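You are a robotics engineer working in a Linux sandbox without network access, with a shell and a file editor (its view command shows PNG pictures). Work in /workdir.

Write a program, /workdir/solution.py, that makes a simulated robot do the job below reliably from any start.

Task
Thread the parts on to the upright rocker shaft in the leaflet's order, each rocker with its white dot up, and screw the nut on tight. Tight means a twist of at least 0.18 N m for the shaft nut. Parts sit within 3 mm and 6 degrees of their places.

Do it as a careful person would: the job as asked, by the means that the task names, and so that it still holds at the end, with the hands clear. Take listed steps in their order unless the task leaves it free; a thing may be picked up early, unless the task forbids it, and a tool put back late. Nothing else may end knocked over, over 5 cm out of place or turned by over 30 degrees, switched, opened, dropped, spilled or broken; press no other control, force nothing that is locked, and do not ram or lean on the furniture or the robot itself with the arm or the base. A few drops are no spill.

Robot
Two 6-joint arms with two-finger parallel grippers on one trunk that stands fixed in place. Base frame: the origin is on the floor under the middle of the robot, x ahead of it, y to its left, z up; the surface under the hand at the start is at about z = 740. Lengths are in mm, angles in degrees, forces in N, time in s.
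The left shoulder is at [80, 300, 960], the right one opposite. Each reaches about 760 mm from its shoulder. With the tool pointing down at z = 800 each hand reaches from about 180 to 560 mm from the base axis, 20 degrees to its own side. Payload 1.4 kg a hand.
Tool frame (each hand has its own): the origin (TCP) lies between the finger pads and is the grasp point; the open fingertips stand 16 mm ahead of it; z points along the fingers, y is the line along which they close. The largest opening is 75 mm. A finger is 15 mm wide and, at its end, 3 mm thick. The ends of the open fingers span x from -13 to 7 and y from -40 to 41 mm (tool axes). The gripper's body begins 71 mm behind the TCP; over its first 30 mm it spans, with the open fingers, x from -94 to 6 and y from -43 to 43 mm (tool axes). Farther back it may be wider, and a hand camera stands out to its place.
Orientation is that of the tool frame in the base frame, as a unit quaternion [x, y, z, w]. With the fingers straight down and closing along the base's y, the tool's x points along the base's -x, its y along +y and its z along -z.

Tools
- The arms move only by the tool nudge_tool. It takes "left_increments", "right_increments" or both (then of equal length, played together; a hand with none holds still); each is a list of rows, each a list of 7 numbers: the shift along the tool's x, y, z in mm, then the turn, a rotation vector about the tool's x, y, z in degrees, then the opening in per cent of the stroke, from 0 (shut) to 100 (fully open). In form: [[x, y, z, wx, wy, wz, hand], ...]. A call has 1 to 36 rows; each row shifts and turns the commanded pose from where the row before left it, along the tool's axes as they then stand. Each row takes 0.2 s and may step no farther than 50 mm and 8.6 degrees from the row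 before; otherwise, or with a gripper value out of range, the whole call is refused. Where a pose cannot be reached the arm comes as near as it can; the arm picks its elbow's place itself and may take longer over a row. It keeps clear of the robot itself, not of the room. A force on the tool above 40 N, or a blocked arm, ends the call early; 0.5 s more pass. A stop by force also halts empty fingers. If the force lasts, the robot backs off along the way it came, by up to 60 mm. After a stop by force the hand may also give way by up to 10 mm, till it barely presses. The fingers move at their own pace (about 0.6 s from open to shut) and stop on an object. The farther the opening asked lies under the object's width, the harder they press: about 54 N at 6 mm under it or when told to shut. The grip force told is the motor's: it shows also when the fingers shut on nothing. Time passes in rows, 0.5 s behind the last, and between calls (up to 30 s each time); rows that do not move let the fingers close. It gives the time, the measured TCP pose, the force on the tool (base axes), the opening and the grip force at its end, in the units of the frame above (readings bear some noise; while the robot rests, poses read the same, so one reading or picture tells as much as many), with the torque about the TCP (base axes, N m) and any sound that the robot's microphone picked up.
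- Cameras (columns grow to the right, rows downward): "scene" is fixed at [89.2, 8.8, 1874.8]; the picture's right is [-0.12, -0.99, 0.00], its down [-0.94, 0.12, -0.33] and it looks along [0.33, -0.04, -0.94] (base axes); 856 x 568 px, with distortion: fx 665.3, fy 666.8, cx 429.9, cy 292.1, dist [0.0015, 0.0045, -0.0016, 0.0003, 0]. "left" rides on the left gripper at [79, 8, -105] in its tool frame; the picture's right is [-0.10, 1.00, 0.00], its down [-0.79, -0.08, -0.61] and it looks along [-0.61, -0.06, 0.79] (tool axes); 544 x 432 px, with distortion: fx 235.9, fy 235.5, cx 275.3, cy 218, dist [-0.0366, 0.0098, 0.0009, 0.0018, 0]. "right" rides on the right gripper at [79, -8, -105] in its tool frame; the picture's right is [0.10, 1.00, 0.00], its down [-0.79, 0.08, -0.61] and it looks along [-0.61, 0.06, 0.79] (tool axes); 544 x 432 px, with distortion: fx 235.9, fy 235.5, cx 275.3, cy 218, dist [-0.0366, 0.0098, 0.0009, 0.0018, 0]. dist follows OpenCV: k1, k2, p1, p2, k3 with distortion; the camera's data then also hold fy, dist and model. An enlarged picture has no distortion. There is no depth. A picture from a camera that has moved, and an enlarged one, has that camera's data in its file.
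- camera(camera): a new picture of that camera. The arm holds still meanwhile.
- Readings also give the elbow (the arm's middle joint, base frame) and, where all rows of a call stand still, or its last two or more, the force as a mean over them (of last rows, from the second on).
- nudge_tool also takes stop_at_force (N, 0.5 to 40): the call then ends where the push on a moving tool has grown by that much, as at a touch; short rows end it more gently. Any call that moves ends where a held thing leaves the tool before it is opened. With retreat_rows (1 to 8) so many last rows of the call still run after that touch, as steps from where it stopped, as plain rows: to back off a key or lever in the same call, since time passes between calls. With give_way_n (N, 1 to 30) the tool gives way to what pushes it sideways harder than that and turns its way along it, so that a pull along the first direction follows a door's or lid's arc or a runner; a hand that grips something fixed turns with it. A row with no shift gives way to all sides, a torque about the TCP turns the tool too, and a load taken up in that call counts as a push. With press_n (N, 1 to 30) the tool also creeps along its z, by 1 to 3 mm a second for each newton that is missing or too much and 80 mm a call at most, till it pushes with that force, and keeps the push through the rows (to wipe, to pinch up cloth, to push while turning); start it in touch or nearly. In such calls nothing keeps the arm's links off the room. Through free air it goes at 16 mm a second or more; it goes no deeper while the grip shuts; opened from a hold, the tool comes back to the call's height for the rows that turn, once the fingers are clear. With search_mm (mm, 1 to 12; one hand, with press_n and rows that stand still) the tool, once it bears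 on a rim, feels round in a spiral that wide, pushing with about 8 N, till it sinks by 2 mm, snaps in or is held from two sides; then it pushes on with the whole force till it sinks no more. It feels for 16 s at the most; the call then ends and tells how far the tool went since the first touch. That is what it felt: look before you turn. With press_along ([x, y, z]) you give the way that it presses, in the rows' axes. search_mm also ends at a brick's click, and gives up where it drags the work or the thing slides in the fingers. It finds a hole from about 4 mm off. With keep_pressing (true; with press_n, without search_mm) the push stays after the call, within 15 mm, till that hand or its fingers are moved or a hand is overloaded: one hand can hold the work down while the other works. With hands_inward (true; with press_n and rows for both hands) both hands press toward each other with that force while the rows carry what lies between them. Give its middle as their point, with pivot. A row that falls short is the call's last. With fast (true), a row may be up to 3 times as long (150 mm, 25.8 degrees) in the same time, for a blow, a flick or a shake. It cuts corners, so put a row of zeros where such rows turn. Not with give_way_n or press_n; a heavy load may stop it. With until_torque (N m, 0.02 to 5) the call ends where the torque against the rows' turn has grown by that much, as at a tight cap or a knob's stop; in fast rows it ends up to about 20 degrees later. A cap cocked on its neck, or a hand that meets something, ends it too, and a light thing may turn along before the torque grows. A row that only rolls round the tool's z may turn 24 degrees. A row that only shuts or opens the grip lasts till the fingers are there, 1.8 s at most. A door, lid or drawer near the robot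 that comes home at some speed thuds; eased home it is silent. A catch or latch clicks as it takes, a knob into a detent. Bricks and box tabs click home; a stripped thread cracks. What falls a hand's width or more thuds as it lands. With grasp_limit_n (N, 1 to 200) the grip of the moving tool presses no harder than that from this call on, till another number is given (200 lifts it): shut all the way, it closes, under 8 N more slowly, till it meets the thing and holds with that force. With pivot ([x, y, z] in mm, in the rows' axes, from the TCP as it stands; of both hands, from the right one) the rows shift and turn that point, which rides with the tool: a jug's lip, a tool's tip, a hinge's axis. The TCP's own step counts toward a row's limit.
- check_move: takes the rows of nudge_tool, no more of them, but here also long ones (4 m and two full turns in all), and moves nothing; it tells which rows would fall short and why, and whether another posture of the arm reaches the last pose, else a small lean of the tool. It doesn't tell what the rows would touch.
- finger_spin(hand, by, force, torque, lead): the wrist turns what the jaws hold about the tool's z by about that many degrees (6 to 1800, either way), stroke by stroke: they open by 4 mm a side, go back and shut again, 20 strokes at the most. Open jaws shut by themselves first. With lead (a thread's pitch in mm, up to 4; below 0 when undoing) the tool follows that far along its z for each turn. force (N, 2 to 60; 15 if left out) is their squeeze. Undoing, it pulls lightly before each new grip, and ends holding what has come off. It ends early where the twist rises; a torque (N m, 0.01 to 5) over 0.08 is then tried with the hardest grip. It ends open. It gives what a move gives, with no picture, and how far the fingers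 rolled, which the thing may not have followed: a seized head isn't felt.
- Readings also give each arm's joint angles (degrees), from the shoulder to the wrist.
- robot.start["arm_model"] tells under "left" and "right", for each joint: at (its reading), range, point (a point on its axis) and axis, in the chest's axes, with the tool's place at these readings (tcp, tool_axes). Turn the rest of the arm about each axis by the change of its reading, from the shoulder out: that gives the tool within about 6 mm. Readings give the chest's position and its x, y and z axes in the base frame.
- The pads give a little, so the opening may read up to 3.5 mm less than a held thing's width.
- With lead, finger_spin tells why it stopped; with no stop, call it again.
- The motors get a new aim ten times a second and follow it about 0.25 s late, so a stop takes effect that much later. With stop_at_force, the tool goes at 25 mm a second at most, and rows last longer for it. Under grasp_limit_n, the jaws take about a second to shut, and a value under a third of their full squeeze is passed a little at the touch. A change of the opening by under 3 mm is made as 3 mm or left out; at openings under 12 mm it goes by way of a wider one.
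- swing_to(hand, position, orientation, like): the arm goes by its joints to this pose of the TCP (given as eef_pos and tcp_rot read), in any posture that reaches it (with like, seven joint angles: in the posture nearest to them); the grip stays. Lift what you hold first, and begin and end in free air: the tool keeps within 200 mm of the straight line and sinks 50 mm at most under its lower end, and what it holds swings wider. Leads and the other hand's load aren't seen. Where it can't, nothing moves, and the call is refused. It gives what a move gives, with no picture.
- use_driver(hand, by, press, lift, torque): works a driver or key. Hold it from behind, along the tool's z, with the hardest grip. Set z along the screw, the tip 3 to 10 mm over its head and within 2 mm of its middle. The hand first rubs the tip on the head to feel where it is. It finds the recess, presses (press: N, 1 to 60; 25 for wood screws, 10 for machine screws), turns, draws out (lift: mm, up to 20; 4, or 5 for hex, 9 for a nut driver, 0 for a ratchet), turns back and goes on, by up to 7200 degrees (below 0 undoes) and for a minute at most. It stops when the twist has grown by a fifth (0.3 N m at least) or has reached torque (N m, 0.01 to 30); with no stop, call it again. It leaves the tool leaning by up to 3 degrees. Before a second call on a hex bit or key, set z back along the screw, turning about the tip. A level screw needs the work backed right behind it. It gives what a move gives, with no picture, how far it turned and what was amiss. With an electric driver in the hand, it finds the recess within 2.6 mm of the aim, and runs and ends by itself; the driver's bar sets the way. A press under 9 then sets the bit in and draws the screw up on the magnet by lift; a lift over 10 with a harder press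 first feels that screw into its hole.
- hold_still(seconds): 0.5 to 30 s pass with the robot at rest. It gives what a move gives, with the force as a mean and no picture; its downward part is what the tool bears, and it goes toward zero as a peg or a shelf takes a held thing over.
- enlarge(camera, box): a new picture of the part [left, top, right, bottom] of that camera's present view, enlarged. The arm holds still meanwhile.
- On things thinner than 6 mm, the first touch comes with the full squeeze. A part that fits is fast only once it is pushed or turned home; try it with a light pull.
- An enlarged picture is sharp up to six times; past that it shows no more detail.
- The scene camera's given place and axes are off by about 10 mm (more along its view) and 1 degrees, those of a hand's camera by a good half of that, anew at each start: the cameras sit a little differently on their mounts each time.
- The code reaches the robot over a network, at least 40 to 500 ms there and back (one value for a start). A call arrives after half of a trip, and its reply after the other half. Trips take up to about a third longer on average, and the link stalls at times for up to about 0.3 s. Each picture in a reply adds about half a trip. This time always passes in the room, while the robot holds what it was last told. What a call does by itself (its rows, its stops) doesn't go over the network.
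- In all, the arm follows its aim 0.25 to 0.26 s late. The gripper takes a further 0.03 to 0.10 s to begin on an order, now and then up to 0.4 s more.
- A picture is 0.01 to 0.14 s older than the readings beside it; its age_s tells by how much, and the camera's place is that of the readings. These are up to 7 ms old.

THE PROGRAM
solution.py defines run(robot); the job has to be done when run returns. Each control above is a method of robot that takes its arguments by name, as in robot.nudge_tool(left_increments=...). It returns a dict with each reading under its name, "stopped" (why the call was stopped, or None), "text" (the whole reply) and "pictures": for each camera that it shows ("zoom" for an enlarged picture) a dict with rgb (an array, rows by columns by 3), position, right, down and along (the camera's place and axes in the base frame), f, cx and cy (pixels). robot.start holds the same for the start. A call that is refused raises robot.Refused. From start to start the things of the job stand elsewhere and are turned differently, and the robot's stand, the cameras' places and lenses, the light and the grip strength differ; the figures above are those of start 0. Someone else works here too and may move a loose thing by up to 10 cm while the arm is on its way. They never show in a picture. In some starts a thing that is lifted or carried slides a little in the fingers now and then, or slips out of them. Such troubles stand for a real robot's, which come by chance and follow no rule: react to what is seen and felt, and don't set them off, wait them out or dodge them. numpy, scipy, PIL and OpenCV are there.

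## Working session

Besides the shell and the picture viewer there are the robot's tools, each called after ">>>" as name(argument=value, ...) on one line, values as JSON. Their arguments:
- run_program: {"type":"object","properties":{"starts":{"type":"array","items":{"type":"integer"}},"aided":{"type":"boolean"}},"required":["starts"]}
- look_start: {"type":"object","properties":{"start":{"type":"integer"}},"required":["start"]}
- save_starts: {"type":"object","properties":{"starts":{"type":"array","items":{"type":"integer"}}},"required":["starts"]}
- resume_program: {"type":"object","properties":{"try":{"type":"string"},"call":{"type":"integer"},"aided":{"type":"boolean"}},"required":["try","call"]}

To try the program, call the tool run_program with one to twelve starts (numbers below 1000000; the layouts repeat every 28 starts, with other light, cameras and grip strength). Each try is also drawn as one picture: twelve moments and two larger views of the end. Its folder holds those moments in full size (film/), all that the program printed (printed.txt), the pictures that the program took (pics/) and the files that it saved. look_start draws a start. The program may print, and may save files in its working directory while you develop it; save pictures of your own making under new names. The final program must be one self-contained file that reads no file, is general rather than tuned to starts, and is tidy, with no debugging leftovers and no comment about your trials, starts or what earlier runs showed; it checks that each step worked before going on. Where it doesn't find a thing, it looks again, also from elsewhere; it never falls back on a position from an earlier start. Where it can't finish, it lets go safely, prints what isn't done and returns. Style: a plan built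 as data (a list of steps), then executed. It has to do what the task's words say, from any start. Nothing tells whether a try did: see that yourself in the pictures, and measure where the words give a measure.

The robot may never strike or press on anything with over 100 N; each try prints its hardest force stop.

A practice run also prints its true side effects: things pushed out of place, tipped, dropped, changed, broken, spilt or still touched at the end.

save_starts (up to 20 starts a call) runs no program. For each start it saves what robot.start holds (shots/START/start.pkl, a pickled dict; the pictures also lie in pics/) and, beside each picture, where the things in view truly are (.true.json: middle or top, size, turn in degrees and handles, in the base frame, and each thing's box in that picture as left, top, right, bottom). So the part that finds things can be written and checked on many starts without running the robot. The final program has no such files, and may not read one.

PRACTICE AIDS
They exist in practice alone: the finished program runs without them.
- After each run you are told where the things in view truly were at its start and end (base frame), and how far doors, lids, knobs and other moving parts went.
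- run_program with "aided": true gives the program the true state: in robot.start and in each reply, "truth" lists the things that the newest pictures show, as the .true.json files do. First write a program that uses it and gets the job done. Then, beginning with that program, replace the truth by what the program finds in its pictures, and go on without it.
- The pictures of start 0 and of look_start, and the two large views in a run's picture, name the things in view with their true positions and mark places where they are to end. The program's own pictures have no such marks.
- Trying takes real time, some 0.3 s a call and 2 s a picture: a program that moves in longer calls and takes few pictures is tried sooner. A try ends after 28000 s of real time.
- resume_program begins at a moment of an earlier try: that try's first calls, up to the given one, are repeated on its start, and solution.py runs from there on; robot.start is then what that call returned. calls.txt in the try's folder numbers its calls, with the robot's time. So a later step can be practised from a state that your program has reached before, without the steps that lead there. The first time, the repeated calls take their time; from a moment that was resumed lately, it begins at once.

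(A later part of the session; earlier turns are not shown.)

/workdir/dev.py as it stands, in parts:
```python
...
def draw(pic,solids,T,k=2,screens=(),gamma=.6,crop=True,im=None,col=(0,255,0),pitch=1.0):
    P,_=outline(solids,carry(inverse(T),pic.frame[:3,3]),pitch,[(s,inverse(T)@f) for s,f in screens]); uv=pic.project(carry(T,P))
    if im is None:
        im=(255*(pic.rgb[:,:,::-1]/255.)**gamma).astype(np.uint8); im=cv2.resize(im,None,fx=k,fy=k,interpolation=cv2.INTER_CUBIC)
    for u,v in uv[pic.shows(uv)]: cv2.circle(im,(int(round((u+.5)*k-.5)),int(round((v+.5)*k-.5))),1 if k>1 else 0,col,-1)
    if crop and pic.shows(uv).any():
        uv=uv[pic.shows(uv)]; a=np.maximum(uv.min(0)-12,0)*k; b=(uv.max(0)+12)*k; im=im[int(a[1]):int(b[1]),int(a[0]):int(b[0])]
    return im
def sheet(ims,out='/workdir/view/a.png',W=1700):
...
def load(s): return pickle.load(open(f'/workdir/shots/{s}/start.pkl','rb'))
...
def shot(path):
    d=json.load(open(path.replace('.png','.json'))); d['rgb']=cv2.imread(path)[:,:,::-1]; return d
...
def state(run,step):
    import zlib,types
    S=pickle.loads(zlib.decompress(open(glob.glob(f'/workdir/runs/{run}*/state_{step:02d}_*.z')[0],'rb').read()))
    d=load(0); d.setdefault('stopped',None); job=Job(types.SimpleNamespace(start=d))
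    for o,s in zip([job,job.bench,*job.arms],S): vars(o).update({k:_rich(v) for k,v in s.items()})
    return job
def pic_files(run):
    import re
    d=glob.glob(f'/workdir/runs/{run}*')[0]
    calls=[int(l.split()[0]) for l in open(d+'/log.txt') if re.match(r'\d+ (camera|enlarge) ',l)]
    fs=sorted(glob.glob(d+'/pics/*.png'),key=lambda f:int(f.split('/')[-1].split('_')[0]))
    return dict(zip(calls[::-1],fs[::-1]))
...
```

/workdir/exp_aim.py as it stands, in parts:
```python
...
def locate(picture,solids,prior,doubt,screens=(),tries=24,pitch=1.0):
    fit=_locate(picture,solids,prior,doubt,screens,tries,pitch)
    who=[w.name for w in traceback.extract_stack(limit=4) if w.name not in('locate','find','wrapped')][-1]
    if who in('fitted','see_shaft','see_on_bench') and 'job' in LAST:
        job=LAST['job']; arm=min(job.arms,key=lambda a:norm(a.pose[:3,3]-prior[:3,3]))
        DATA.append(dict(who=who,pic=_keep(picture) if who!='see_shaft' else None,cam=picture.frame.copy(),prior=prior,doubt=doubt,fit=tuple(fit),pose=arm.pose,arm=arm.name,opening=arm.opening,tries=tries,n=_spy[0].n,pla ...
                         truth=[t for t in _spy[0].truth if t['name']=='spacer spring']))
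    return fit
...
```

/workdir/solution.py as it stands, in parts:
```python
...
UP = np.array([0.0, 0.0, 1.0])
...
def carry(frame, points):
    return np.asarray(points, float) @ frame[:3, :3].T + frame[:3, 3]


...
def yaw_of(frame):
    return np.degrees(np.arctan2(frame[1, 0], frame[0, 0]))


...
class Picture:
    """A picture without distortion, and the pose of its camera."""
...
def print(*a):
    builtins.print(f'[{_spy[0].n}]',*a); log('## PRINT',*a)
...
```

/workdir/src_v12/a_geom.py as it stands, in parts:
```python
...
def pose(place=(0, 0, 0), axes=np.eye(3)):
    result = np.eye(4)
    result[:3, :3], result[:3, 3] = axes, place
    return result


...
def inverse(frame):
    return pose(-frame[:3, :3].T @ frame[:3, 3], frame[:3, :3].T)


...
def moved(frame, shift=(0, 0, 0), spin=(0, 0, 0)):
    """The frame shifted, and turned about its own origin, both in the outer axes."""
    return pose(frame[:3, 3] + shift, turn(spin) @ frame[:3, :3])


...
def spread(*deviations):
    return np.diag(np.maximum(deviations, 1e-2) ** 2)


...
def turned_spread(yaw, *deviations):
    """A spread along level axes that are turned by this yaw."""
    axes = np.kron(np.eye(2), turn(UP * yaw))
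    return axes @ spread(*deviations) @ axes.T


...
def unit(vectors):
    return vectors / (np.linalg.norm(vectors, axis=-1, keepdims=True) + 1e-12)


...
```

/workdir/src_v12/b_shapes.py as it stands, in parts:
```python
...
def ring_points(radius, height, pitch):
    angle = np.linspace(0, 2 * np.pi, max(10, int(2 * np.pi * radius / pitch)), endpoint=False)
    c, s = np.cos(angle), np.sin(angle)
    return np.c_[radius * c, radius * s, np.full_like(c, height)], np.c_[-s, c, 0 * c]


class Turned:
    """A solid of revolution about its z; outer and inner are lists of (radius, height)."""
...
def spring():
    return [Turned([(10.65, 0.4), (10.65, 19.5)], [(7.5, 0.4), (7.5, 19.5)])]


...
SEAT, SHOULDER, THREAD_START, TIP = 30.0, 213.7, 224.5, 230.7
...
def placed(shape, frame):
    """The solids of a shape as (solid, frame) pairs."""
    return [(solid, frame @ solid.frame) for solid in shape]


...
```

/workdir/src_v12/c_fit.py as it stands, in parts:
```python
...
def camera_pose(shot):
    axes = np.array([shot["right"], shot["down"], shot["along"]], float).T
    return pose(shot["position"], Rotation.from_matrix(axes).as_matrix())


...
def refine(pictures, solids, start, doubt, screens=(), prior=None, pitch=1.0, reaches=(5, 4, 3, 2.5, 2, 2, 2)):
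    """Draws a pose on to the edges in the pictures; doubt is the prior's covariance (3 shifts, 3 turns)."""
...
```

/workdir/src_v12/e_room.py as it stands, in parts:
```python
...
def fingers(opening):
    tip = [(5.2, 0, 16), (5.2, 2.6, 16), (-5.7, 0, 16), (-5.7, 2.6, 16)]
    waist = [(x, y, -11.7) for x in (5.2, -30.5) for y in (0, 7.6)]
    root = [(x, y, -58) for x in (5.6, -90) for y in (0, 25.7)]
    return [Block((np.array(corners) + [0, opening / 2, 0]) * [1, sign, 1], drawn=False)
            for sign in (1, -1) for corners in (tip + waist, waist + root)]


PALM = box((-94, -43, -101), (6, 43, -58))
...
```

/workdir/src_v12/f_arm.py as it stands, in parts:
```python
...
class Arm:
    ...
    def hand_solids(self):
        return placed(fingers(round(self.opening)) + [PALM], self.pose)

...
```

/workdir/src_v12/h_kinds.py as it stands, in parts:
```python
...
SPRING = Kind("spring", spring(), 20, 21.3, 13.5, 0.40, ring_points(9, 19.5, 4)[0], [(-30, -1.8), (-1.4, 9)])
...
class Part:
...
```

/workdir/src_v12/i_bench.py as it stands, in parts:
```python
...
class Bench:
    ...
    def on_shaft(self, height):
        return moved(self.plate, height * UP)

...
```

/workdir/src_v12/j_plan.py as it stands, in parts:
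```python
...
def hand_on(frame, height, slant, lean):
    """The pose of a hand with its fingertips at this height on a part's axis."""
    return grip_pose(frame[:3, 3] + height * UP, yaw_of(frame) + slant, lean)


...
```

>>> run_program(starts=[1051,521,523,509,1017,505,601,602,604,606], aided=true)

```text
start 1051: the program ran to its end; ended at 342 s after 153 calls; force stops 0; side effects: none; picture: runs/092_start1051/film.png
truly, at the start (base frame, mm): inlet rocker middle [336.0, 3.0, 747.0], turned 55.0 degrees; shaft pedestal middle [634.0, -95.0, 749.0], turned 14.0 degrees; exhaust rocker middle [534.0, -205.0, 747.0], turned 103.0 degrees; spacer spring middle [596.0, 63.0, 750.0], turned 142.0 degrees; inlet rocker middle [352.0, 112.0, 747.0], turned -141.0 degrees; shaft pedestal middle [473.0, -13.0, 749.0], turned -144.0 degrees; exhaust rocker middle [353.0, -93.0, 747.0], turned 84.0 degrees; spacer spring middle [350.0, -309.0, 750.0], turned 75.0 degrees; inlet rocker middle [443.0, 119.0, 747.0], turned 67.0 degrees; shaft pedestal middle [531.0, 68.0, 749.0], turned 14.0 degrees; exhaust rocker middle [431.0, -335.0, 747.0], turned 29.0 degrees; end collar middle [598.0, -11.0, 744.0], turned 48.0 degrees; shaft nut middle [517.0, -333.0, 747.0], turned -73.0 degrees; new spacer middle [395.0, -480.0, 746.0], turned 90.0 degrees; new nozzle middle [485.0, -480.0, 767.0], turned 90.0 degrees; rusty spacer middle [585.0, -480.0, 746.0], turned 90.0 degrees
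truly, at the end (base frame, mm): inlet rocker middle [336.0, 3.0, 747.0], turned 55.0 degrees; shaft pedestal middle [634.0, -95.0, 749.0], turned 14.0 degrees; exhaust rocker middle [534.0, -205.0, 747.0], turned 103.0 degrees; spacer spring middle [596.0, 63.0, 750.0], turned 142.0 degrees; inlet rocker middle [352.0, 112.0, 747.0], turned -141.0 degrees; shaft pedestal middle [473.0, -13.0, 749.0], turned -144.0 degrees; exhaust rocker middle [353.0, -93.0, 747.0], turned 84.0 degrees; spacer spring middle [351.0, -307.0, 750.0], turned 73.0 degrees; inlet rocker middle [443.0, 119.0, 747.0], turned 67.0 degrees; shaft pedestal middle [531.0, 68.0, 749.0], turned 14.0 degrees; exhaust rocker middle [431.0, -335.0, 747.0], turned 29.0 degrees; end collar middle [598.0, -11.0, 744.0], turned 48.0 degrees; shaft nut middle [517.0, -333.0, 747.0], turned -73.0 degrees; new spacer middle [395.0, -480.0, 746.0], turned 90.0 degrees; right spares cupboard door middle [529.0, 538.0, 920.0], turned to 0.0 degrees (shut 0.0, open 105.0)
truly, parts that move: right spares cupboard door turns from 0 (shut) to 105 (open) degrees: 0 at the start, 0 to 0 on the way, 0 at the end
[153] 45

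start 521: the program ran to its end; ended at 331 s after 143 calls; force stops 0; side effects: none; picture: runs/092_start521/film.png
truly, at the start (base frame, mm): inlet rocker middle [455.0, 123.0, 747.0], turned 158.0 degrees; shaft pedestal middle [312.0, 127.0, 749.0], turned -177.0 degrees; exhaust rocker middle [362.0, -245.0, 747.0], turned -97.0 degrees; spacer spring middle [670.0, 67.0, 750.0], turned -64.0 degrees; inlet rocker middle [345.0, 57.0, 747.0], turned -25.0 degrees; shaft pedestal middle [525.0, 40.0, 749.0], turned -73.0 degrees; exhaust rocker middle [443.0, -267.0, 747.0], turned 143.0 degrees; spacer spring middle [308.0, -134.0, 750.0], turned 151.0 degrees; inlet rocker middle [534.0, -186.0, 747.0], turned 6.0 degrees; shaft pedestal middle [292.0, -19.0, 749.0], turned 84.0 degrees; exhaust rocker middle [371.0, -412.0, 747.0], turned 166.0 degrees; end collar middle [565.0, -115.0, 744.0], turned 131.0 degrees; shaft nut middle [652.0, -231.0, 747.0], turned 106.0 degrees; new spacer middle [395.0, -480.0, 746.0], turned 90.0 degrees; new nozzle middle [485.0, -480.0, 767.0], turned 90.0 degrees; right spares cupboard door middle [529.0, 538.0, 920.0], turned to 0.0 degrees (shut 0.0, open 105.0)
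truly, at the end (base frame, mm): inlet rocker middle [455.0, 123.0, 747.0], turned 158.0 degrees; shaft pedestal middle [312.0, 127.0, 749.0], turned -177.0 degrees; exhaust rocker middle [362.0, -245.0, 747.0], turned -97.0 degrees; spacer spring middle [670.0, 67.0, 750.0], turned -64.0 degrees; inlet rocker middle [345.0, 57.0, 747.0], turned -25.0 degrees; shaft pedestal middle [525.0, 40.0, 749.0], turned -73.0 degrees; exhaust rocker middle [443.0, -267.0, 747.0], turned 143.0 degrees; spacer spring middle [309.0, -137.0, 750.0], turned 153.0 degrees; inlet rocker middle [534.0, -186.0, 747.0], turned 6.0 degrees; shaft pedestal middle [292.0, -19.0, 749.0], turned 84.0 degrees; exhaust rocker middle [371.0, -412.0, 747.0], turned 166.0 degrees; end collar middle [565.0, -115.0, 744.0], turned 131.0 degrees; shaft nut middle [652.0, -231.0, 747.0], turned 106.0 degrees; new spacer middle [395.0, -480.0, 746.0], turned 90.0 degrees
truly, parts that move: right spares cupboard door turns from 0 (shut) to 105 (open) degrees: 0 at the start, 0 to 0 on the way, 0 at the end
[143] 37

start 523: the program ran to its end; ended at 329 s after 153 calls; force stops 0; side effects: none; picture: runs/092_start523/film.png
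truly, at the start (base frame, mm): inlet rocker middle [333.0, 215.0, 747.0], turned 111.0 degrees; shaft pedestal middle [507.0, -42.0, 749.0], turned 167.0 degrees; exhaust rocker middle [277.0, -132.0, 747.0], turned 20.0 degrees; spacer spring middle [515.0, 239.0, 750.0], turned -112.0 degrees; inlet rocker middle [275.0, 40.0, 747.0], turned 163.0 degrees; shaft pedestal middle [334.0, -44.0, 749.0], turned 29.0 degrees; exhaust rocker middle [488.0, -176.0, 747.0], turned -8.0 degrees; spacer spring middle [445.0, -71.0, 750.0], turned 63.0 degrees; inlet rocker middle [576.0, 76.0, 747.0], turned -153.0 degrees; shaft pedestal middle [597.0, 237.0, 749.0], turned -110.0 degrees; exhaust rocker middle [373.0, -264.0, 747.0], turned -84.0 degrees; end collar middle [513.0, 150.0, 744.0], turned -167.0 degrees; shaft nut middle [349.0, 112.0, 747.0], turned 23.0 degrees; new nozzle middle [435.0, -330.0, 767.0], turned 90.0 degrees; new spacer middle [345.0, -330.0, 746.0], turned 90.0 degrees; rusty spacer middle [535.0, -330.0, 746.0], turned 90.0 degrees
truly, at the end (base frame, mm): inlet rocker middle [333.0, 215.0, 747.0], turned 111.0 degrees; shaft pedestal middle [507.0, -42.0, 749.0], turned 167.0 degrees; exhaust rocker middle [277.0, -132.0, 747.0], turned 20.0 degrees; spacer spring middle [516.0, 240.0, 750.0], turned -113.0 degrees; inlet rocker middle [275.0, 40.0, 747.0], turned 163.0 degrees; shaft pedestal middle [334.0, -44.0, 749.0], turned 29.0 degrees; exhaust rocker middle [488.0, -176.0, 747.0], turned -8.0 degrees; spacer spring middle [445.0, -65.0, 750.0], turned 66.0 degrees; inlet rocker middle [576.0, 76.0, 747.0], turned -153.0 degrees; shaft pedestal middle [597.0, 237.0, 749.0], turned -110.0 degrees; exhaust rocker middle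 [373.0, -264.0, 747.0], turned -84.0 degrees; end collar middle [513.0, 150.0, 744.0], turned -167.0 degrees; shaft nut middle [349.0, 112.0, 747.0], turned 23.0 degrees; new spacer middle [345.0, -330.0, 746.0], turned 90.0 degrees; right spares cupboard door middle [479.0, 688.0, 920.0], turned to 0.0 degrees (shut 0.0, open 105.0); scrap tray middle [405.0, -750.0, 755.0], turned -90.0 degrees
truly, parts that move: right spares cupboard door turns from 0 (shut) to 105 (open) degrees: 0 at the start, 0 to 0 on the way, 0 at the end
[153] 45

start 509: the program ran to its end; ended at 334 s after 158 calls; force stops 0; side effects: none; picture: runs/092_start509/film.png
truly, at the start (base frame, mm): inlet rocker middle [507.0, 150.0, 747.0], turned -83.0 degrees; shaft pedestal middle [441.0, 193.0, 749.0], turned -119.0 degrees; exhaust rocker middle [558.0, -87.0, 747.0], turned 44.0 degrees; spacer spring middle [378.0, -4.0, 750.0], turned 160.0 degrees; inlet rocker middle [642.0, 117.0, 747.0], turned -8.0 degrees; shaft pedestal middle [491.0, -233.0, 749.0], turned 111.0 degrees; exhaust rocker middle [449.0, -42.0, 747.0], turned 154.0 degrees; spacer spring middle [726.0, 169.0, 750.0], turned 118.0 degrees; inlet rocker middle [674.0, -20.0, 747.0], turned 87.0 degrees; shaft pedestal middle [545.0, 280.0, 749.0], turned 27.0 degrees; exhaust rocker middle [447.0, -142.0, 747.0], turned 148.0 degrees; end collar middle [424.0, -249.0, 744.0], turned 153.0 degrees; shaft nut middle [454.0, 100.0, 747.0], turned -24.0 degrees; new spacer middle [495.0, -330.0, 746.0], turned 90.0 degrees; new nozzle middle [585.0, -330.0, 767.0], turned 90.0 degrees; rusty spacer middle [685.0, -330.0, 746.0], turned 90.0 degrees
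truly, at the end (base frame, mm): inlet rocker middle [507.0, 150.0, 747.0], turned -83.0 degrees; shaft pedestal middle [441.0, 193.0, 749.0], turned -119.0 degrees; exhaust rocker middle [558.0, -87.0, 747.0], turned 44.0 degrees; spacer spring middle [383.0, -14.0, 750.0], turned 158.0 degrees; inlet rocker middle [642.0, 117.0, 747.0], turned -8.0 degrees; shaft pedestal middle [491.0, -233.0, 749.0], turned 111.0 degrees; exhaust rocker middle [449.0, -42.0, 747.0], turned 154.0 degrees; spacer spring middle [726.0, 169.0, 750.0], turned 118.0 degrees; inlet rocker middle [674.0, -20.0, 747.0], turned 87.0 degrees; shaft pedestal middle [545.0, 280.0, 749.0], turned 27.0 degrees; exhaust rocker middle [447.0, -142.0, 747.0], turned 148.0 degrees; end collar middle [424.0, -249.0, 744.0], turned 153.0 degrees; shaft nut middle [454.0, 100.0, 747.0], turned -24.0 degrees
[158] 41

start 1017: the program ran to its end; ended at 374 s after 155 calls; force stops 0; side effects: none; picture: runs/092_start1017/film.png
truly, at the start (base frame, mm): inlet rocker middle [436.0, -27.0, 747.0], turned -11.0 degrees; shaft pedestal middle [424.0, 88.0, 749.0], turned 128.0 degrees; exhaust rocker middle [302.0, -415.0, 747.0], turned -175.0 degrees; spacer spring middle [413.0, -231.0, 750.0], turned -126.0 degrees; inlet rocker middle [328.0, 109.0, 747.0], turned -30.0 degrees; shaft pedestal middle [530.0, -5.0, 749.0], turned -129.0 degrees; exhaust rocker middle [625.0, -350.0, 747.0], turned -175.0 degrees; spacer spring middle [275.0, -120.0, 750.0], turned 34.0 degrees; inlet rocker middle [433.0, -298.0, 747.0], turned 54.0 degrees; shaft pedestal middle [531.0, 105.0, 749.0], turned -73.0 degrees; exhaust rocker middle [260.0, -257.0, 747.0], turned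 -58.0 degrees; end collar middle [336.0, 9.0, 744.0], turned 131.0 degrees; shaft nut middle [498.0, -144.0, 747.0], turned 81.0 degrees; new nozzle middle [435.0, -480.0, 767.0], turned 90.0 degrees; new spacer middle [345.0, -480.0, 746.0], turned 90.0 degrees; rusty spacer middle [535.0, -480.0, 746.0], turned 90.0 degrees
truly, at the end (base frame, mm): inlet rocker middle [436.0, -27.0, 747.0], turned -11.0 degrees; shaft pedestal middle [424.0, 88.0, 749.0], turned 128.0 degrees; exhaust rocker middle [302.0, -415.0, 747.0], turned -175.0 degrees; spacer spring middle [416.0, -229.0, 750.0], turned -125.0 degrees; inlet rocker middle [328.0, 109.0, 747.0], turned -30.0 degrees; shaft pedestal middle [530.0, -5.0, 749.0], turned -129.0 degrees; exhaust rocker middle [625.0, -350.0, 747.0], turned -175.0 degrees; spacer spring middle [274.0, -119.0, 750.0], turned 34.0 degrees; inlet rocker middle [433.0, -298.0, 747.0], turned 54.0 degrees; shaft pedestal middle [531.0, 105.0, 749.0], turned -73.0 degrees; exhaust rocker middle [260.0, -257.0, 747.0], turned -58.0 degrees; end collar middle [336.0, 9.0, 744.0], turned 131.0 degrees; shaft nut middle [498.0, -144.0, 747.0], turned 81.0 degrees; new spacer middle [345.0, -480.0, 746.0], turned 90.0 degrees; right spares cupboard door middle [479.0, 538.0, 920.0], turned to 0.0 degrees (shut 0.0, open 105.0); new nozzle middle [435.0, -480.0, 767.0], turned 90.0 degrees
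truly, parts that move: right spares cupboard door turns from 0 (shut) to 105 (open) degrees: 0 at the start, 0 to 0 on the way, 0 at the end
[155] 45

start 505: the program ran to its end; ended at 403 s after 149 calls; force stops 0; side effects: none; picture: runs/092_start505/film.png
truly, at the start (base frame, mm): inlet rocker middle [328.0, -122.0, 747.0], turned 132.0 degrees; shaft pedestal middle [619.0, -9.0, 749.0], turned 156.0 degrees; exhaust rocker middle [390.0, -262.0, 747.0], turned 1.0 degrees; spacer spring middle [364.0, 125.0, 750.0], turned -72.0 degrees; inlet rocker middle [527.0, 100.0, 747.0], turned 99.0 degrees; shaft pedestal middle [402.0, -357.0, 749.0], turned -149.0 degrees; exhaust rocker middle [513.0, -189.0, 747.0], turned -13.0 degrees; spacer spring middle [414.0, -168.0, 750.0], turned 9.0 degrees; inlet rocker middle [464.0, 54.0, 747.0], turned 90.0 degrees; shaft pedestal middle [692.0, 101.0, 749.0], turned -168.0 degrees; exhaust rocker middle [586.0, -106.0, 747.0], turned 84.0 degrees; end collar middle [355.0, 78.0, 744.0], turned -51.0 degrees; shaft nut middle [347.0, -16.0, 747.0], turned -24.0 degrees; new spacer middle [395.0, -430.0, 746.0], turned 90.0 degrees; new nozzle middle [485.0, -430.0, 767.0], turned 90.0 degrees; rusty spacer middle [585.0, -430.0, 746.0], turned 90.0 degrees
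truly, at the end (base frame, mm): inlet rocker middle [328.0, -122.0, 747.0], turned 132.0 degrees; shaft pedestal middle [619.0, -9.0, 749.0], turned 156.0 degrees; exhaust rocker middle [390.0, -262.0, 747.0], turned 1.0 degrees; spacer spring middle [364.0, 123.0, 750.0], turned -72.0 degrees; inlet rocker middle [527.0, 100.0, 747.0], turned 99.0 degrees; shaft pedestal middle [402.0, -357.0, 749.0], turned -149.0 degrees; exhaust rocker middle [513.0, -189.0, 747.0], turned -13.0 degrees; spacer spring middle [416.0, -172.0, 750.0], turned 11.0 degrees; inlet rocker middle [464.0, 54.0, 747.0], turned 90.0 degrees; shaft pedestal middle [692.0, 101.0, 749.0], turned -168.0 degrees; exhaust rocker middle [586.0, -106.0, 747.0], turned 84.0 degrees; end collar middle [355.0, 78.0, 744.0], turned -51.0 degrees; shaft nut middle [347.0, -16.0, 747.0], turned -24.0 degrees; new spacer middle [395.0, -430.0, 746.0], turned 90.0 degrees
truly, parts that move: right spares cupboard door turns from 0 (shut) to 105 (open) degrees: 0 at the start, 0 to 0 on the way, 0 at the end
[149] 37

start 601: the program ran to its end; ended at 382 s after 162 calls; force stops 0; side effects: none; picture: runs/092_start601/film.png
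truly, at the start (base frame, mm): inlet rocker middle [316.0, 102.0, 747.0], turned 129.0 degrees; shaft pedestal middle [602.0, 298.0, 749.0], turned 81.0 degrees; exhaust rocker middle [400.0, -164.0, 747.0], turned -88.0 degrees; spacer spring middle [355.0, -11.0, 750.0], turned -56.0 degrees; inlet rocker middle [372.0, 235.0, 747.0], turned -57.0 degrees; shaft pedestal middle [486.0, 241.0, 749.0], turned 29.0 degrees; exhaust rocker middle [296.0, -185.0, 747.0], turned -167.0 degrees; spacer spring middle [272.0, 196.0, 750.0], turned -153.0 degrees; inlet rocker middle [583.0, 70.0, 747.0], turned -38.0 degrees; shaft pedestal middle [479.0, 317.0, 749.0], turned 105.0 degrees; exhaust rocker middle [549.0, -12.0, 747.0], turned 140.0 degrees; end collar middle [617.0, -83.0, 744.0], turned -93.0 degrees; shaft nut middle [338.0, -63.0, 747.0], turned -178.0 degrees; new nozzle middle [435.0, -280.0, 767.0], turned 90.0 degrees; new spacer middle [345.0, -280.0, 746.0], turned 90.0 degrees; rusty spacer middle [535.0, -280.0, 746.0], turned 90.0 degrees
truly, at the end (base frame, mm): inlet rocker middle [316.0, 102.0, 747.0], turned 129.0 degrees; shaft pedestal middle [602.0, 298.0, 749.0], turned 81.0 degrees; exhaust rocker middle [400.0, -164.0, 747.0], turned -88.0 degrees; spacer spring middle [360.0, -9.0, 750.0], turned -59.0 degrees; inlet rocker middle [372.0, 235.0, 747.0], turned -57.0 degrees; shaft pedestal middle [486.0, 241.0, 749.0], turned 29.0 degrees; exhaust rocker middle [296.0, -185.0, 747.0], turned -167.0 degrees; spacer spring middle [272.0, 196.0, 750.0], turned -153.0 degrees; inlet rocker middle [583.0, 70.0, 747.0], turned -38.0 degrees; shaft pedestal middle [479.0, 317.0, 749.0], turned 105.0 degrees; exhaust rocker middle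 [549.0, -12.0, 747.0], turned 140.0 degrees; end collar middle [617.0, -83.0, 744.0], turned -93.0 degrees; shaft nut middle [338.0, -63.0, 747.0], turned -178.0 degrees; new spacer middle [345.0, -280.0, 746.0], turned 90.0 degrees; scrap tray middle [405.0, -700.0, 755.0], turned -90.0 degrees; right spares cupboard door middle [479.0, 738.0, 920.0], turned to 0.0 degrees (shut 0.0, open 105.0)
truly, parts that move: right spares cupboard door turns from 0 (shut) to 105 (open) degrees: 0 at the start, 0 to 0 on the way, 0 at the end
[162] 45

start 602: the program ran to its end; ended at 364 s after 164 calls; force stops 0; side effects: none; picture: runs/092_start602/film.png
truly, at the start (base frame, mm): inlet rocker middle [425.0, 107.0, 747.0], turned -83.0 degrees; shaft pedestal middle [337.0, 206.0, 749.0], turned -60.0 degrees; exhaust rocker middle [534.0, -205.0, 747.0], turned 90.0 degrees; spacer spring middle [344.0, -184.0, 750.0], turned -28.0 degrees; inlet rocker middle [493.0, 160.0, 747.0], turned 56.0 degrees; shaft pedestal middle [532.0, -297.0, 749.0], turned 156.0 degrees; exhaust rocker middle [469.0, -164.0, 747.0], turned 67.0 degrees; spacer spring middle [314.0, 132.0, 750.0], turned 84.0 degrees; inlet rocker middle [619.0, -191.0, 747.0], turned -81.0 degrees; shaft pedestal middle [603.0, -111.0, 749.0], turned -89.0 degrees; exhaust rocker middle [333.0, -43.0, 747.0], turned 135.0 degrees; end collar middle [427.0, -335.0, 744.0], turned 37.0 degrees; shaft nut middle [502.0, 83.0, 747.0], turned -119.0 degrees; new spacer middle [395.0, -380.0, 746.0], turned 90.0 degrees; new nozzle middle [485.0, -380.0, 767.0], turned 90.0 degrees; rusty spacer middle [585.0, -380.0, 746.0], turned 90.0 degrees
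truly, at the end (base frame, mm): inlet rocker middle [425.0, 107.0, 747.0], turned -83.0 degrees; shaft pedestal middle [337.0, 206.0, 749.0], turned -60.0 degrees; exhaust rocker middle [534.0, -205.0, 747.0], turned 90.0 degrees; spacer spring middle [344.0, -181.0, 750.0], turned -27.0 degrees; inlet rocker middle [493.0, 160.0, 747.0], turned 56.0 degrees; shaft pedestal middle [532.0, -297.0, 749.0], turned 156.0 degrees; exhaust rocker middle [469.0, -164.0, 747.0], turned 67.0 degrees; spacer spring middle [314.0, 134.0, 750.0], turned 80.0 degrees; inlet rocker middle [619.0, -191.0, 747.0], turned -81.0 degrees; shaft pedestal middle [603.0, -111.0, 749.0], turned -89.0 degrees; exhaust rocker middle [333.0, -43.0, 747.0], turned 135.0 degrees; end collar middle [427.0, -335.0, 744.0], turned 37.0 degrees; shaft nut middle [502.0, 83.0, 747.0], turned -119.0 degrees; new spacer middle [395.0, -380.0, 746.0], turned 90.0 degrees
truly, parts that move: right spares cupboard door turns from 0 (shut) to 105 (open) degrees: 0 at the start, 0 to 0 on the way, 0 at the end
[164] 45

start 604: the program ran to its end; ended at 370 s after 154 calls; force stops 0; side effects: none; picture: runs/092_start604/film.png
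truly, at the start (base frame, mm): inlet rocker middle [336.0, 135.0, 747.0], turned -127.0 degrees; shaft pedestal middle [621.0, 261.0, 749.0], turned 135.0 degrees; exhaust rocker middle [524.0, -193.0, 747.0], turned -78.0 degrees; spacer spring middle [311.0, -90.0, 750.0], turned 113.0 degrees; inlet rocker middle [419.0, 244.0, 747.0], turned 76.0 degrees; shaft pedestal middle [301.0, 28.0, 749.0], turned 89.0 degrees; exhaust rocker middle [393.0, -87.0, 747.0], turned 46.0 degrees; spacer spring middle [530.0, -12.0, 750.0], turned 16.0 degrees; inlet rocker middle [242.0, -44.0, 747.0], turned -86.0 degrees; shaft pedestal middle [531.0, 257.0, 749.0], turned 64.0 degrees; exhaust rocker middle [483.0, 151.0, 747.0], turned -91.0 degrees; end collar middle [251.0, 214.0, 744.0], turned -56.0 degrees; shaft nut middle [577.0, -22.0, 747.0], turned 86.0 degrees; new nozzle middle [435.0, -330.0, 767.0], turned 90.0 degrees; new spacer middle [345.0, -330.0, 746.0], turned 90.0 degrees; rusty spacer middle [535.0, -330.0, 746.0], turned 90.0 degrees
truly, at the end (base frame, mm): inlet rocker middle [336.0, 135.0, 747.0], turned -127.0 degrees; shaft pedestal middle [621.0, 261.0, 749.0], turned 135.0 degrees; exhaust rocker middle [524.0, -193.0, 747.0], turned -78.0 degrees; spacer spring middle [312.0, -90.0, 750.0], turned 115.0 degrees; inlet rocker middle [419.0, 244.0, 747.0], turned 76.0 degrees; shaft pedestal middle [301.0, 28.0, 749.0], turned 89.0 degrees; exhaust rocker middle [393.0, -87.0, 747.0], turned 46.0 degrees; spacer spring middle [530.0, -12.0, 750.0], turned 16.0 degrees; inlet rocker middle [242.0, -44.0, 747.0], turned -86.0 degrees; shaft pedestal middle [531.0, 257.0, 749.0], turned 64.0 degrees; exhaust rocker middle [483.0,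 151.0, 747.0], turned -91.0 degrees; end collar middle [251.0, 214.0, 744.0], turned -56.0 degrees; shaft nut middle [577.0, -22.0, 747.0], turned 86.0 degrees; new spacer middle [345.0, -330.0, 746.0], turned 90.0 degrees; right spares cupboard door middle [479.0, 688.0, 920.0], turned to 0.0 degrees (shut 0.0, open 105.0)
truly, parts that move: right spares cupboard door turns from 0 (shut) to 105 (open) degrees: 0 at the start, 0 to 0 on the way, 0 at the end
[154] 45

start 606: the program ran to its end; ended at 376 s after 145 calls; force stops 0; side effects: none; picture: runs/092_start606/film.png
truly, at the start (base frame, mm): inlet rocker middle [265.0, -15.0, 747.0], turned -73.0 degrees; shaft pedestal middle [333.0, 36.0, 749.0], turned -95.0 degrees; exhaust rocker middle [451.0, -147.0, 747.0], turned 10.0 degrees; spacer spring middle [347.0, 261.0, 750.0], turned 173.0 degrees; inlet rocker middle [376.0, -72.0, 747.0], turned -163.0 degrees; shaft pedestal middle [503.0, -235.0, 749.0], turned 106.0 degrees; exhaust rocker middle [351.0, -162.0, 747.0], turned 158.0 degrees; spacer spring middle [277.0, -154.0, 750.0], turned 79.0 degrees; inlet rocker middle [435.0, 156.0, 747.0], turned 129.0 degrees; shaft pedestal middle [576.0, 131.0, 749.0], turned -62.0 degrees; exhaust rocker middle [511.0, -66.0, 747.0], turned 6.0 degrees; end collar middle [341.0, 131.0, 744.0], turned -27.0 degrees; shaft nut middle [296.0, -322.0, 747.0], turned 54.0 degrees; new nozzle middle [435.0, -330.0, 767.0], turned 90.0 degrees; new spacer middle [345.0, -330.0, 746.0], turned 90.0 degrees; rusty spacer middle [535.0, -330.0, 746.0], turned 90.0 degrees
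truly, at the end (base frame, mm): inlet rocker middle [265.0, -15.0, 747.0], turned -73.0 degrees; shaft pedestal middle [333.0, 36.0, 749.0], turned -95.0 degrees; exhaust rocker middle [451.0, -147.0, 747.0], turned 10.0 degrees; spacer spring middle [287.0, 265.0, 750.0], turned 173.0 degrees; inlet rocker middle [376.0, -72.0, 747.0], turned -163.0 degrees; shaft pedestal middle [503.0, -235.0, 749.0], turned 106.0 degrees; exhaust rocker middle [351.0, -162.0, 747.0], turned 158.0 degrees; spacer spring middle [277.0, -152.0, 750.0], turned 78.0 degrees; inlet rocker middle [435.0, 156.0, 747.0], turned 129.0 degrees; shaft pedestal middle [576.0, 131.0, 749.0], turned -62.0 degrees; exhaust rocker middle [511.0, -66.0, 747.0], turned 6.0 degrees; end collar middle [341.0, 131.0, 744.0], turned -27.0 degrees; shaft nut middle [296.0, -322.0, 747.0], turned 54.0 degrees; new spacer middle [345.0, -330.0, 746.0], turned 90.0 degrees; right spares cupboard door middle [479.0, 688.0, 920.0], turned to 0.0 degrees (shut 0.0, open 105.0)
truly, parts that move: right spares cupboard door turns from 0 (shut) to 105 (open) degrees: 0 at the start, 0 to 0 on the way, 0 at the end
[50] the spring is not where it lay
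[145] 31
```

```bash
cd /workdir; cp solution_v12.py solution.py; nproc; cat > t120.py <<'E'
from dev import *
SHAFT={1051:(455,-110),521:(455,-110),523:(405,40),509:(555,40),1017:(405,-110),505:(455,-60),601:(405,90),602:(455,-10),604:(405,40),606:(405,40)}
def pic(k):
    p=Picture(dict(rgb=k['rgb'],f=k['f'],cx=k['cx'],cy=k['cy']),k['frame']); p.hidden=np.unpackbits(k['hidden'])[:p.hidden.size].reshape(p.hidden.shape); return p
def cases():
    out=[]
    for s,xy in SHAFT.items():
        D=pickle.load(open(f'runs/092_start{s}/aim.pkl','rb')); g=0
        for i,d in enumerate(D):
            if d['who']=='see_on_bench': g=i
            if d['who']=='see_shaft':
                l=D[i-1]; t=[t for t in l['truth'] if t['centre'][2]>900]
                if not t: continue
                h=np.radians(yaw_of(l['pose'])+180); ax=np.array([[np.cos(h),np.sin(h)],[-np.sin(h),np.cos(h)]])
                out.append(dict(l,s=s,g=g,ax=ax,true=np.array(t[0]['centre'][:2])-xy,tilt=t[0]['tilt'],shaft=d['fit'][0],sq=d['fit'][1],sprior=d['prior'],sdoubt=d['doubt']))
    return out
def err(c,frame,shaft=None):
    shaft=c['shaft'] if shaft is None else shaft
    return c['ax']@(c['true']-(carry(frame,10*UP)[:2]-shaft[:2,3]))
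if __name__=='__main__':
    C=cases(); last=None
    for c in C:
        if (c['s'],c['g'])!=last: print(); print(c['s'],c['arm'][0],'prior %.1f |'%err(c,c['prior'])[0],end=' '); last=(c['s'],c['g'])
        e=err(c,c['fit'][0]); print('%.1f,%.1f(%.2f)'%(*e,c['fit'][1]),end=' ')
    E=np.array([err(c,c['fit'][0]) for c in C]); print('\n',len(C),E.mean(0),E.std(0))
E
python3 t120.py
```

```text
2

1051 r prior -0.3 | -0.4,0.1(0.64) 0.1,0.2(0.65) -0.5,0.4(0.69) -0.8,0.1(0.66) 0.7,-0.4(0.61) 0.6,-0.0(0.65) 
1051 r prior 0.9 | -0.3,-0.5(0.67) 0.6,-0.6(0.67) -0.6,-0.3(0.70) -0.7,0.2(0.74) -0.1,0.0(0.66) 0.4,0.3(0.66) 
1051 r prior -0.6 | -0.6,0.1(0.67) -0.8,-0.4(0.72) -0.8,0.5(0.73) -0.5,-0.3(0.72) -1.2,0.0(0.69) -0.2,-0.0(0.68) 
521 r prior -0.7 | -1.3,-0.5(0.69) -1.7,-0.2(0.60) -1.7,-0.0(0.67) -1.3,-0.1(0.67) 
521 r prior -0.5 | -1.2,0.3(0.67) -1.7,-0.6(0.65) -1.3,-0.4(0.70) -1.7,0.4(0.63) 
521 r prior -0.7 | -1.2,-0.4(0.68) -1.9,-0.3(0.61) -1.1,0.3(0.66) -0.3,-0.5(0.64) -1.1,0.2(0.67) -2.0,-0.1(0.69) 
523 l prior 0.4 | -0.5,0.3(0.75) 0.3,0.3(0.79) -0.9,0.1(0.74) -0.6,0.3(0.77) -0.5,-0.4(0.83) -0.4,0.1(0.78) 
523 r prior -6.5 | -3.5,0.2(0.69) -2.5,-0.5(0.70) -2.5,0.4(0.74) -2.1,-0.1(0.66) -1.6,-0.4(0.72) -1.3,-0.7(0.64) 
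523 r prior -1.4 | -1.0,-0.5(0.74) -0.5,-0.6(0.82) -0.1,-0.0(0.73) 0.0,-0.1(0.75) -0.7,0.1(0.73) 0.1,-0.1(0.75) 
509 l prior -3.8 | -3.6,0.2(0.76) -2.9,0.2(0.72) -2.4,-0.3(0.75) -2.3,-0.1(0.69) -2.4,0.1(0.72) -2.9,0.4(0.73) 
509 l prior -1.5 | -1.3,0.5(0.68) -0.2,0.1(0.68) -0.2,0.4(0.73) -0.7,0.3(0.81) -1.1,-0.3(0.77) -1.7,-0.5(0.76) 
509 l prior -1.7 | -0.8,-0.4(0.70) -0.5,0.2(0.71) -0.1,0.2(0.68) 0.3,0.3(0.68) 
1017 r prior -1.6 | -0.9,0.2(0.71) -0.4,0.1(0.74) 0.5,0.1(0.71) 0.1,-0.1(0.73) -0.1,0.1(0.72) 0.3,0.1(0.70) 
1017 r prior -0.8 | -1.3,-0.4(0.70) -1.3,0.1(0.73) -0.3,0.5(0.69) -0.2,-0.4(0.67) -0.4,-0.2(0.70) -0.7,0.1(0.75) 
1017 r prior -1.6 | -1.4,0.2(0.77) -1.2,-0.7(0.73) 0.5,0.0(0.77) 0.4,0.5(0.63) -0.8,0.5(0.66) -1.1,-0.0(0.73) 
505 l prior -1.7 | -1.0,-0.4(0.76) -0.3,-0.7(0.74) -0.5,0.0(0.79) -0.1,-0.3(0.68) 
505 l prior 0.7 | 0.2,-0.4(0.74) 0.8,0.1(0.74) 0.3,-0.1(0.74) -0.1,-0.2(0.59) -0.2,-0.2(0.85) -1.1,0.2(0.81) 
505 l prior -1.0 | -1.0,-0.3(0.76) -0.8,-0.2(0.77) -0.9,-0.3(0.84) -0.9,0.3(0.79) 
601 l prior -0.9 | -0.6,0.1(0.71) -0.8,-0.0(0.68) -0.1,0.5(0.71) 0.3,0.2(0.70) -0.0,-0.2(0.66) -0.8,-0.1(0.66) 
601 l prior -0.7 | -0.8,-0.1(0.64) 0.0,0.5(0.64) 0.2,0.4(0.64) 0.1,-0.2(0.62) 0.0,0.1(0.64) 0.9,0.3(0.58) 
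601 r prior -4.5 | -1.9,0.1(0.67) -0.9,-0.4(0.65) -0.4,0.7(0.69) -0.2,-0.2(0.70) 0.4,0.1(0.69) 0.1,0.2(0.64) 
602 l prior -1.9 | -1.0,-0.5(0.68) -1.2,0.5(0.64) -0.3,0.6(0.66) -0.4,0.3(0.65) -0.2,-0.0(0.71) 0.2,0.1(0.69) 
602 r prior -1.2 | -1.7,0.7(0.68) -1.1,-0.1(0.61) -1.5,0.0(0.61) -0.7,-0.0(0.67) -1.0,0.4(0.67) -0.8,-0.7(0.67) 
602 r prior -1.5 | -1.7,0.2(0.63) -2.7,-0.0(0.67) -1.4,0.6(0.70) -1.2,-0.3(0.66) -0.9,0.2(0.73) -1.2,-0.2(0.67) 
604 r prior -0.3 | -0.4,-0.3(0.74) -1.1,0.0(0.69) -0.8,0.0(0.68) -1.5,-0.1(0.66) -0.7,-0.2(0.70) -0.5,-0.2(0.71) 
604 r prior 0.3 | -0.4,-0.5(0.73) -0.0,0.1(0.76) -0.2,0.5(0.74) 0.3,0.1(0.76) -1.0,-0.2(0.66) 0.0,0.1(0.72) 
604 l prior -0.1 | -0.2,-0.5(0.70) -0.8,0.4(0.73) -0.3,0.0(0.78) -0.0,-0.3(0.65) 0.4,0.1(0.60) -0.1,0.5(0.67) 
606 l prior -2.3 | -2.1,-0.1(0.83) -2.2,0.4(0.78) -1.4,-0.0(0.71) -1.6,-0.3(0.73) -1.5,-0.5(0.82) -1.7,-0.3(0.78) 
606 l prior -0.2 | -1.1,0.1(0.72) -2.1,0.4(0.75) -2.0,0.7(0.71) -1.6,0.3(0.72) -1.0,-0.1(0.75) -1.7,0.0(0.72) 
 164 [-0.79  0.  ] [0.85 0.33]
```

```bash
cd /workdir && cat > t121.py <<'E'
from t120 import *
class Hoop:
    def __init__(s,radius,height,bulge): s.radius,s.height,s.bulge,s.frame=radius,height,bulge,np.eye(4)
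    def edges(s,eye,pitch):
        p,t=ring_points(s.radius,s.height,pitch); n=s.bulge*unit(np.cross(t,eye-p)); return [(p+n,t),(p-n,t)]
    def holds(s,p): return np.hypot(np.hypot(p[...,0],p[...,1])-s.radius,p[...,2]-s.height)<s.bulge-.1
def m_new(R=10.9,b=.8,B=7.4,c=.8,S=10.65,h=2.4,side=True):
    body=Turned([(R-b*.6,0),(S,b*.6),(S,20-b*.6),(R-b*.6,20)],[(B+c*.6,0),(B,c*.6),(B,20-c*.6),(B+c*.6,20)],rims=[])
    if not side: body.edges=lambda e,p:[]
    return [body,Hoop(R-b,b,b),Hoop(R-b,20-b,b),Hoop(B+c,20-c,c)]
def extra():
    job=state('091_start1051',19); arm=job.arms[0]; F=pic_files('091_start1051'); out=[]
    for n in (384,386,391,393,398,400,405,407):
        sh=shot(F[n]); arm.reading=camera_pose(sh)@inverse(arm.told_mount); arm.opening=20; p=Picture(sh,arm.pose@arm.mount)
        load=arm.pose@inverse(hand_on(np.eye(4),SPRING.grip_height,0,45)); h=yaw_of(arm.pose)+180
        f=locate(p,placed(spring(),np.eye(4)),load,turned_spread(h,4,1,4,2,10,10),arm.hand_solids(),120)
        c=job.bench.on_shaft(TIP); sol=[(s,inverse(c)@fr) for s,fr in placed(shaft(job.bench.seat),job.bench.plate)]
        g=locate(p,sol,c,spread(3,3,3,.5,.5,.5),arm.hand_solids()+Part(SPRING,f.frame).solids,20)
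        h=np.radians(h); ax=np.array([[np.cos(h),np.sin(h)],[-np.sin(h),np.cos(h)]])
        out.append(dict(s=0,g=0,P=p,pose=arm.pose,opening=20,fit=tuple(f),shaft=g.frame,ax=ax,true=np.zeros(2),prior=f.frame))
    return out
def elev(c):
    e=carry(inverse(c['fit'][0]),c['P'].frame[:3,3])-10*UP; return np.degrees(np.arcsin(unit(e)[2]))
def free(c,shape):
    h=yaw_of(c['pose'])+180; scr=placed(fingers(round(c['opening']))+[PALM],c['pose']); S=placed(shape,np.eye(4)); f=c['fit'][0]; v=unit(f[:3,3]-c['P'].frame[:3,3])
    return max((refine([c['P']],S,moved(f,v*d),turned_spread(h,12,2,6,2,10,10),scr,f,reaches=(4,3,2.5,2,2,2,2,2,2)) for d in (-3,0,4)),key=lambda f:f.quality)
C=cases()
for c in C: c['P']=pic(c['pic'])
X=extra()
def report(name,shape,k=3):
    F=[free(c,shape) for c in C[::k]]; E=np.array([err(c,f.frame)[0] for c,f in zip(C[::k],F)]); el=np.array([elev(c) for c in C[::k]])
    G=[free(c,shape) for c in X]
    print(name,'err %.2f +- %.2f max %.1f slope %.2f q %.2f'%(E.mean(),E.std(),np.abs(E-E.mean()).max(),np.polyfit(el,E,1)[0],np.mean([f.quality for f in F])),'| X',np.array([err(c,c['fit'][0])[0]-err(c,f.frame)[0] for c,f in zip(X,G)]).round(1),'q %.2f'%np.mean([f.quality for f in G]),flush=True); return F,G
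if __name__=='__main__':
    print(np.percentile([elev(c) for c in C],[0,10,50,90,100]),[round(elev(c)) for c in X],[round(-err(c,c['fit'][0])[0],1) for c in X])
    report('old',spring()); F,G=report('new',m_new()); report('noside',m_new(side=False))
    S=placed(m_new(),np.eye(4)); sheet([draw(c['P'],S,f.frame,4) for c,f in list(zip(C[::3],F))[1::14]+list(zip(X,G))[1::4]])
E
time python3 t121.py
```

```text
[ 3.84 15.29 27.78 33.12 35.19] [12, 12, 10, 5, 8, 10, 8, 9] [np.float64(1.2), np.float64(-1.9), np.float64(5.1), np.float64(5.3), np.float64(2.7), np.float64(1.6), np.float64(3.2), np.float64(2.2)]
old err -0.77 +- 1.25 max 5.2 slope -0.07 q 0.71 | X [ 1.7  2.2  2.   1.8  0.1 -0.2 -0.1 -0.3] q 0.75
new err -2.63 +- 1.30 max 4.6 slope 0.06 q 0.75 | X [ 2.7  3.3  0.1  4.2  3.3  2.9 -2.1  2.7] q 0.78
noside err -2.51 +- 1.34 max 4.9 slope 0.05 q 0.75 | X [ 2.9  3.3 -0.2  4.4 -3.2  2.8 -2.   2.6] q 0.82
real	0m8.655s
user	0m8.472s
sys	0m0.388s
```

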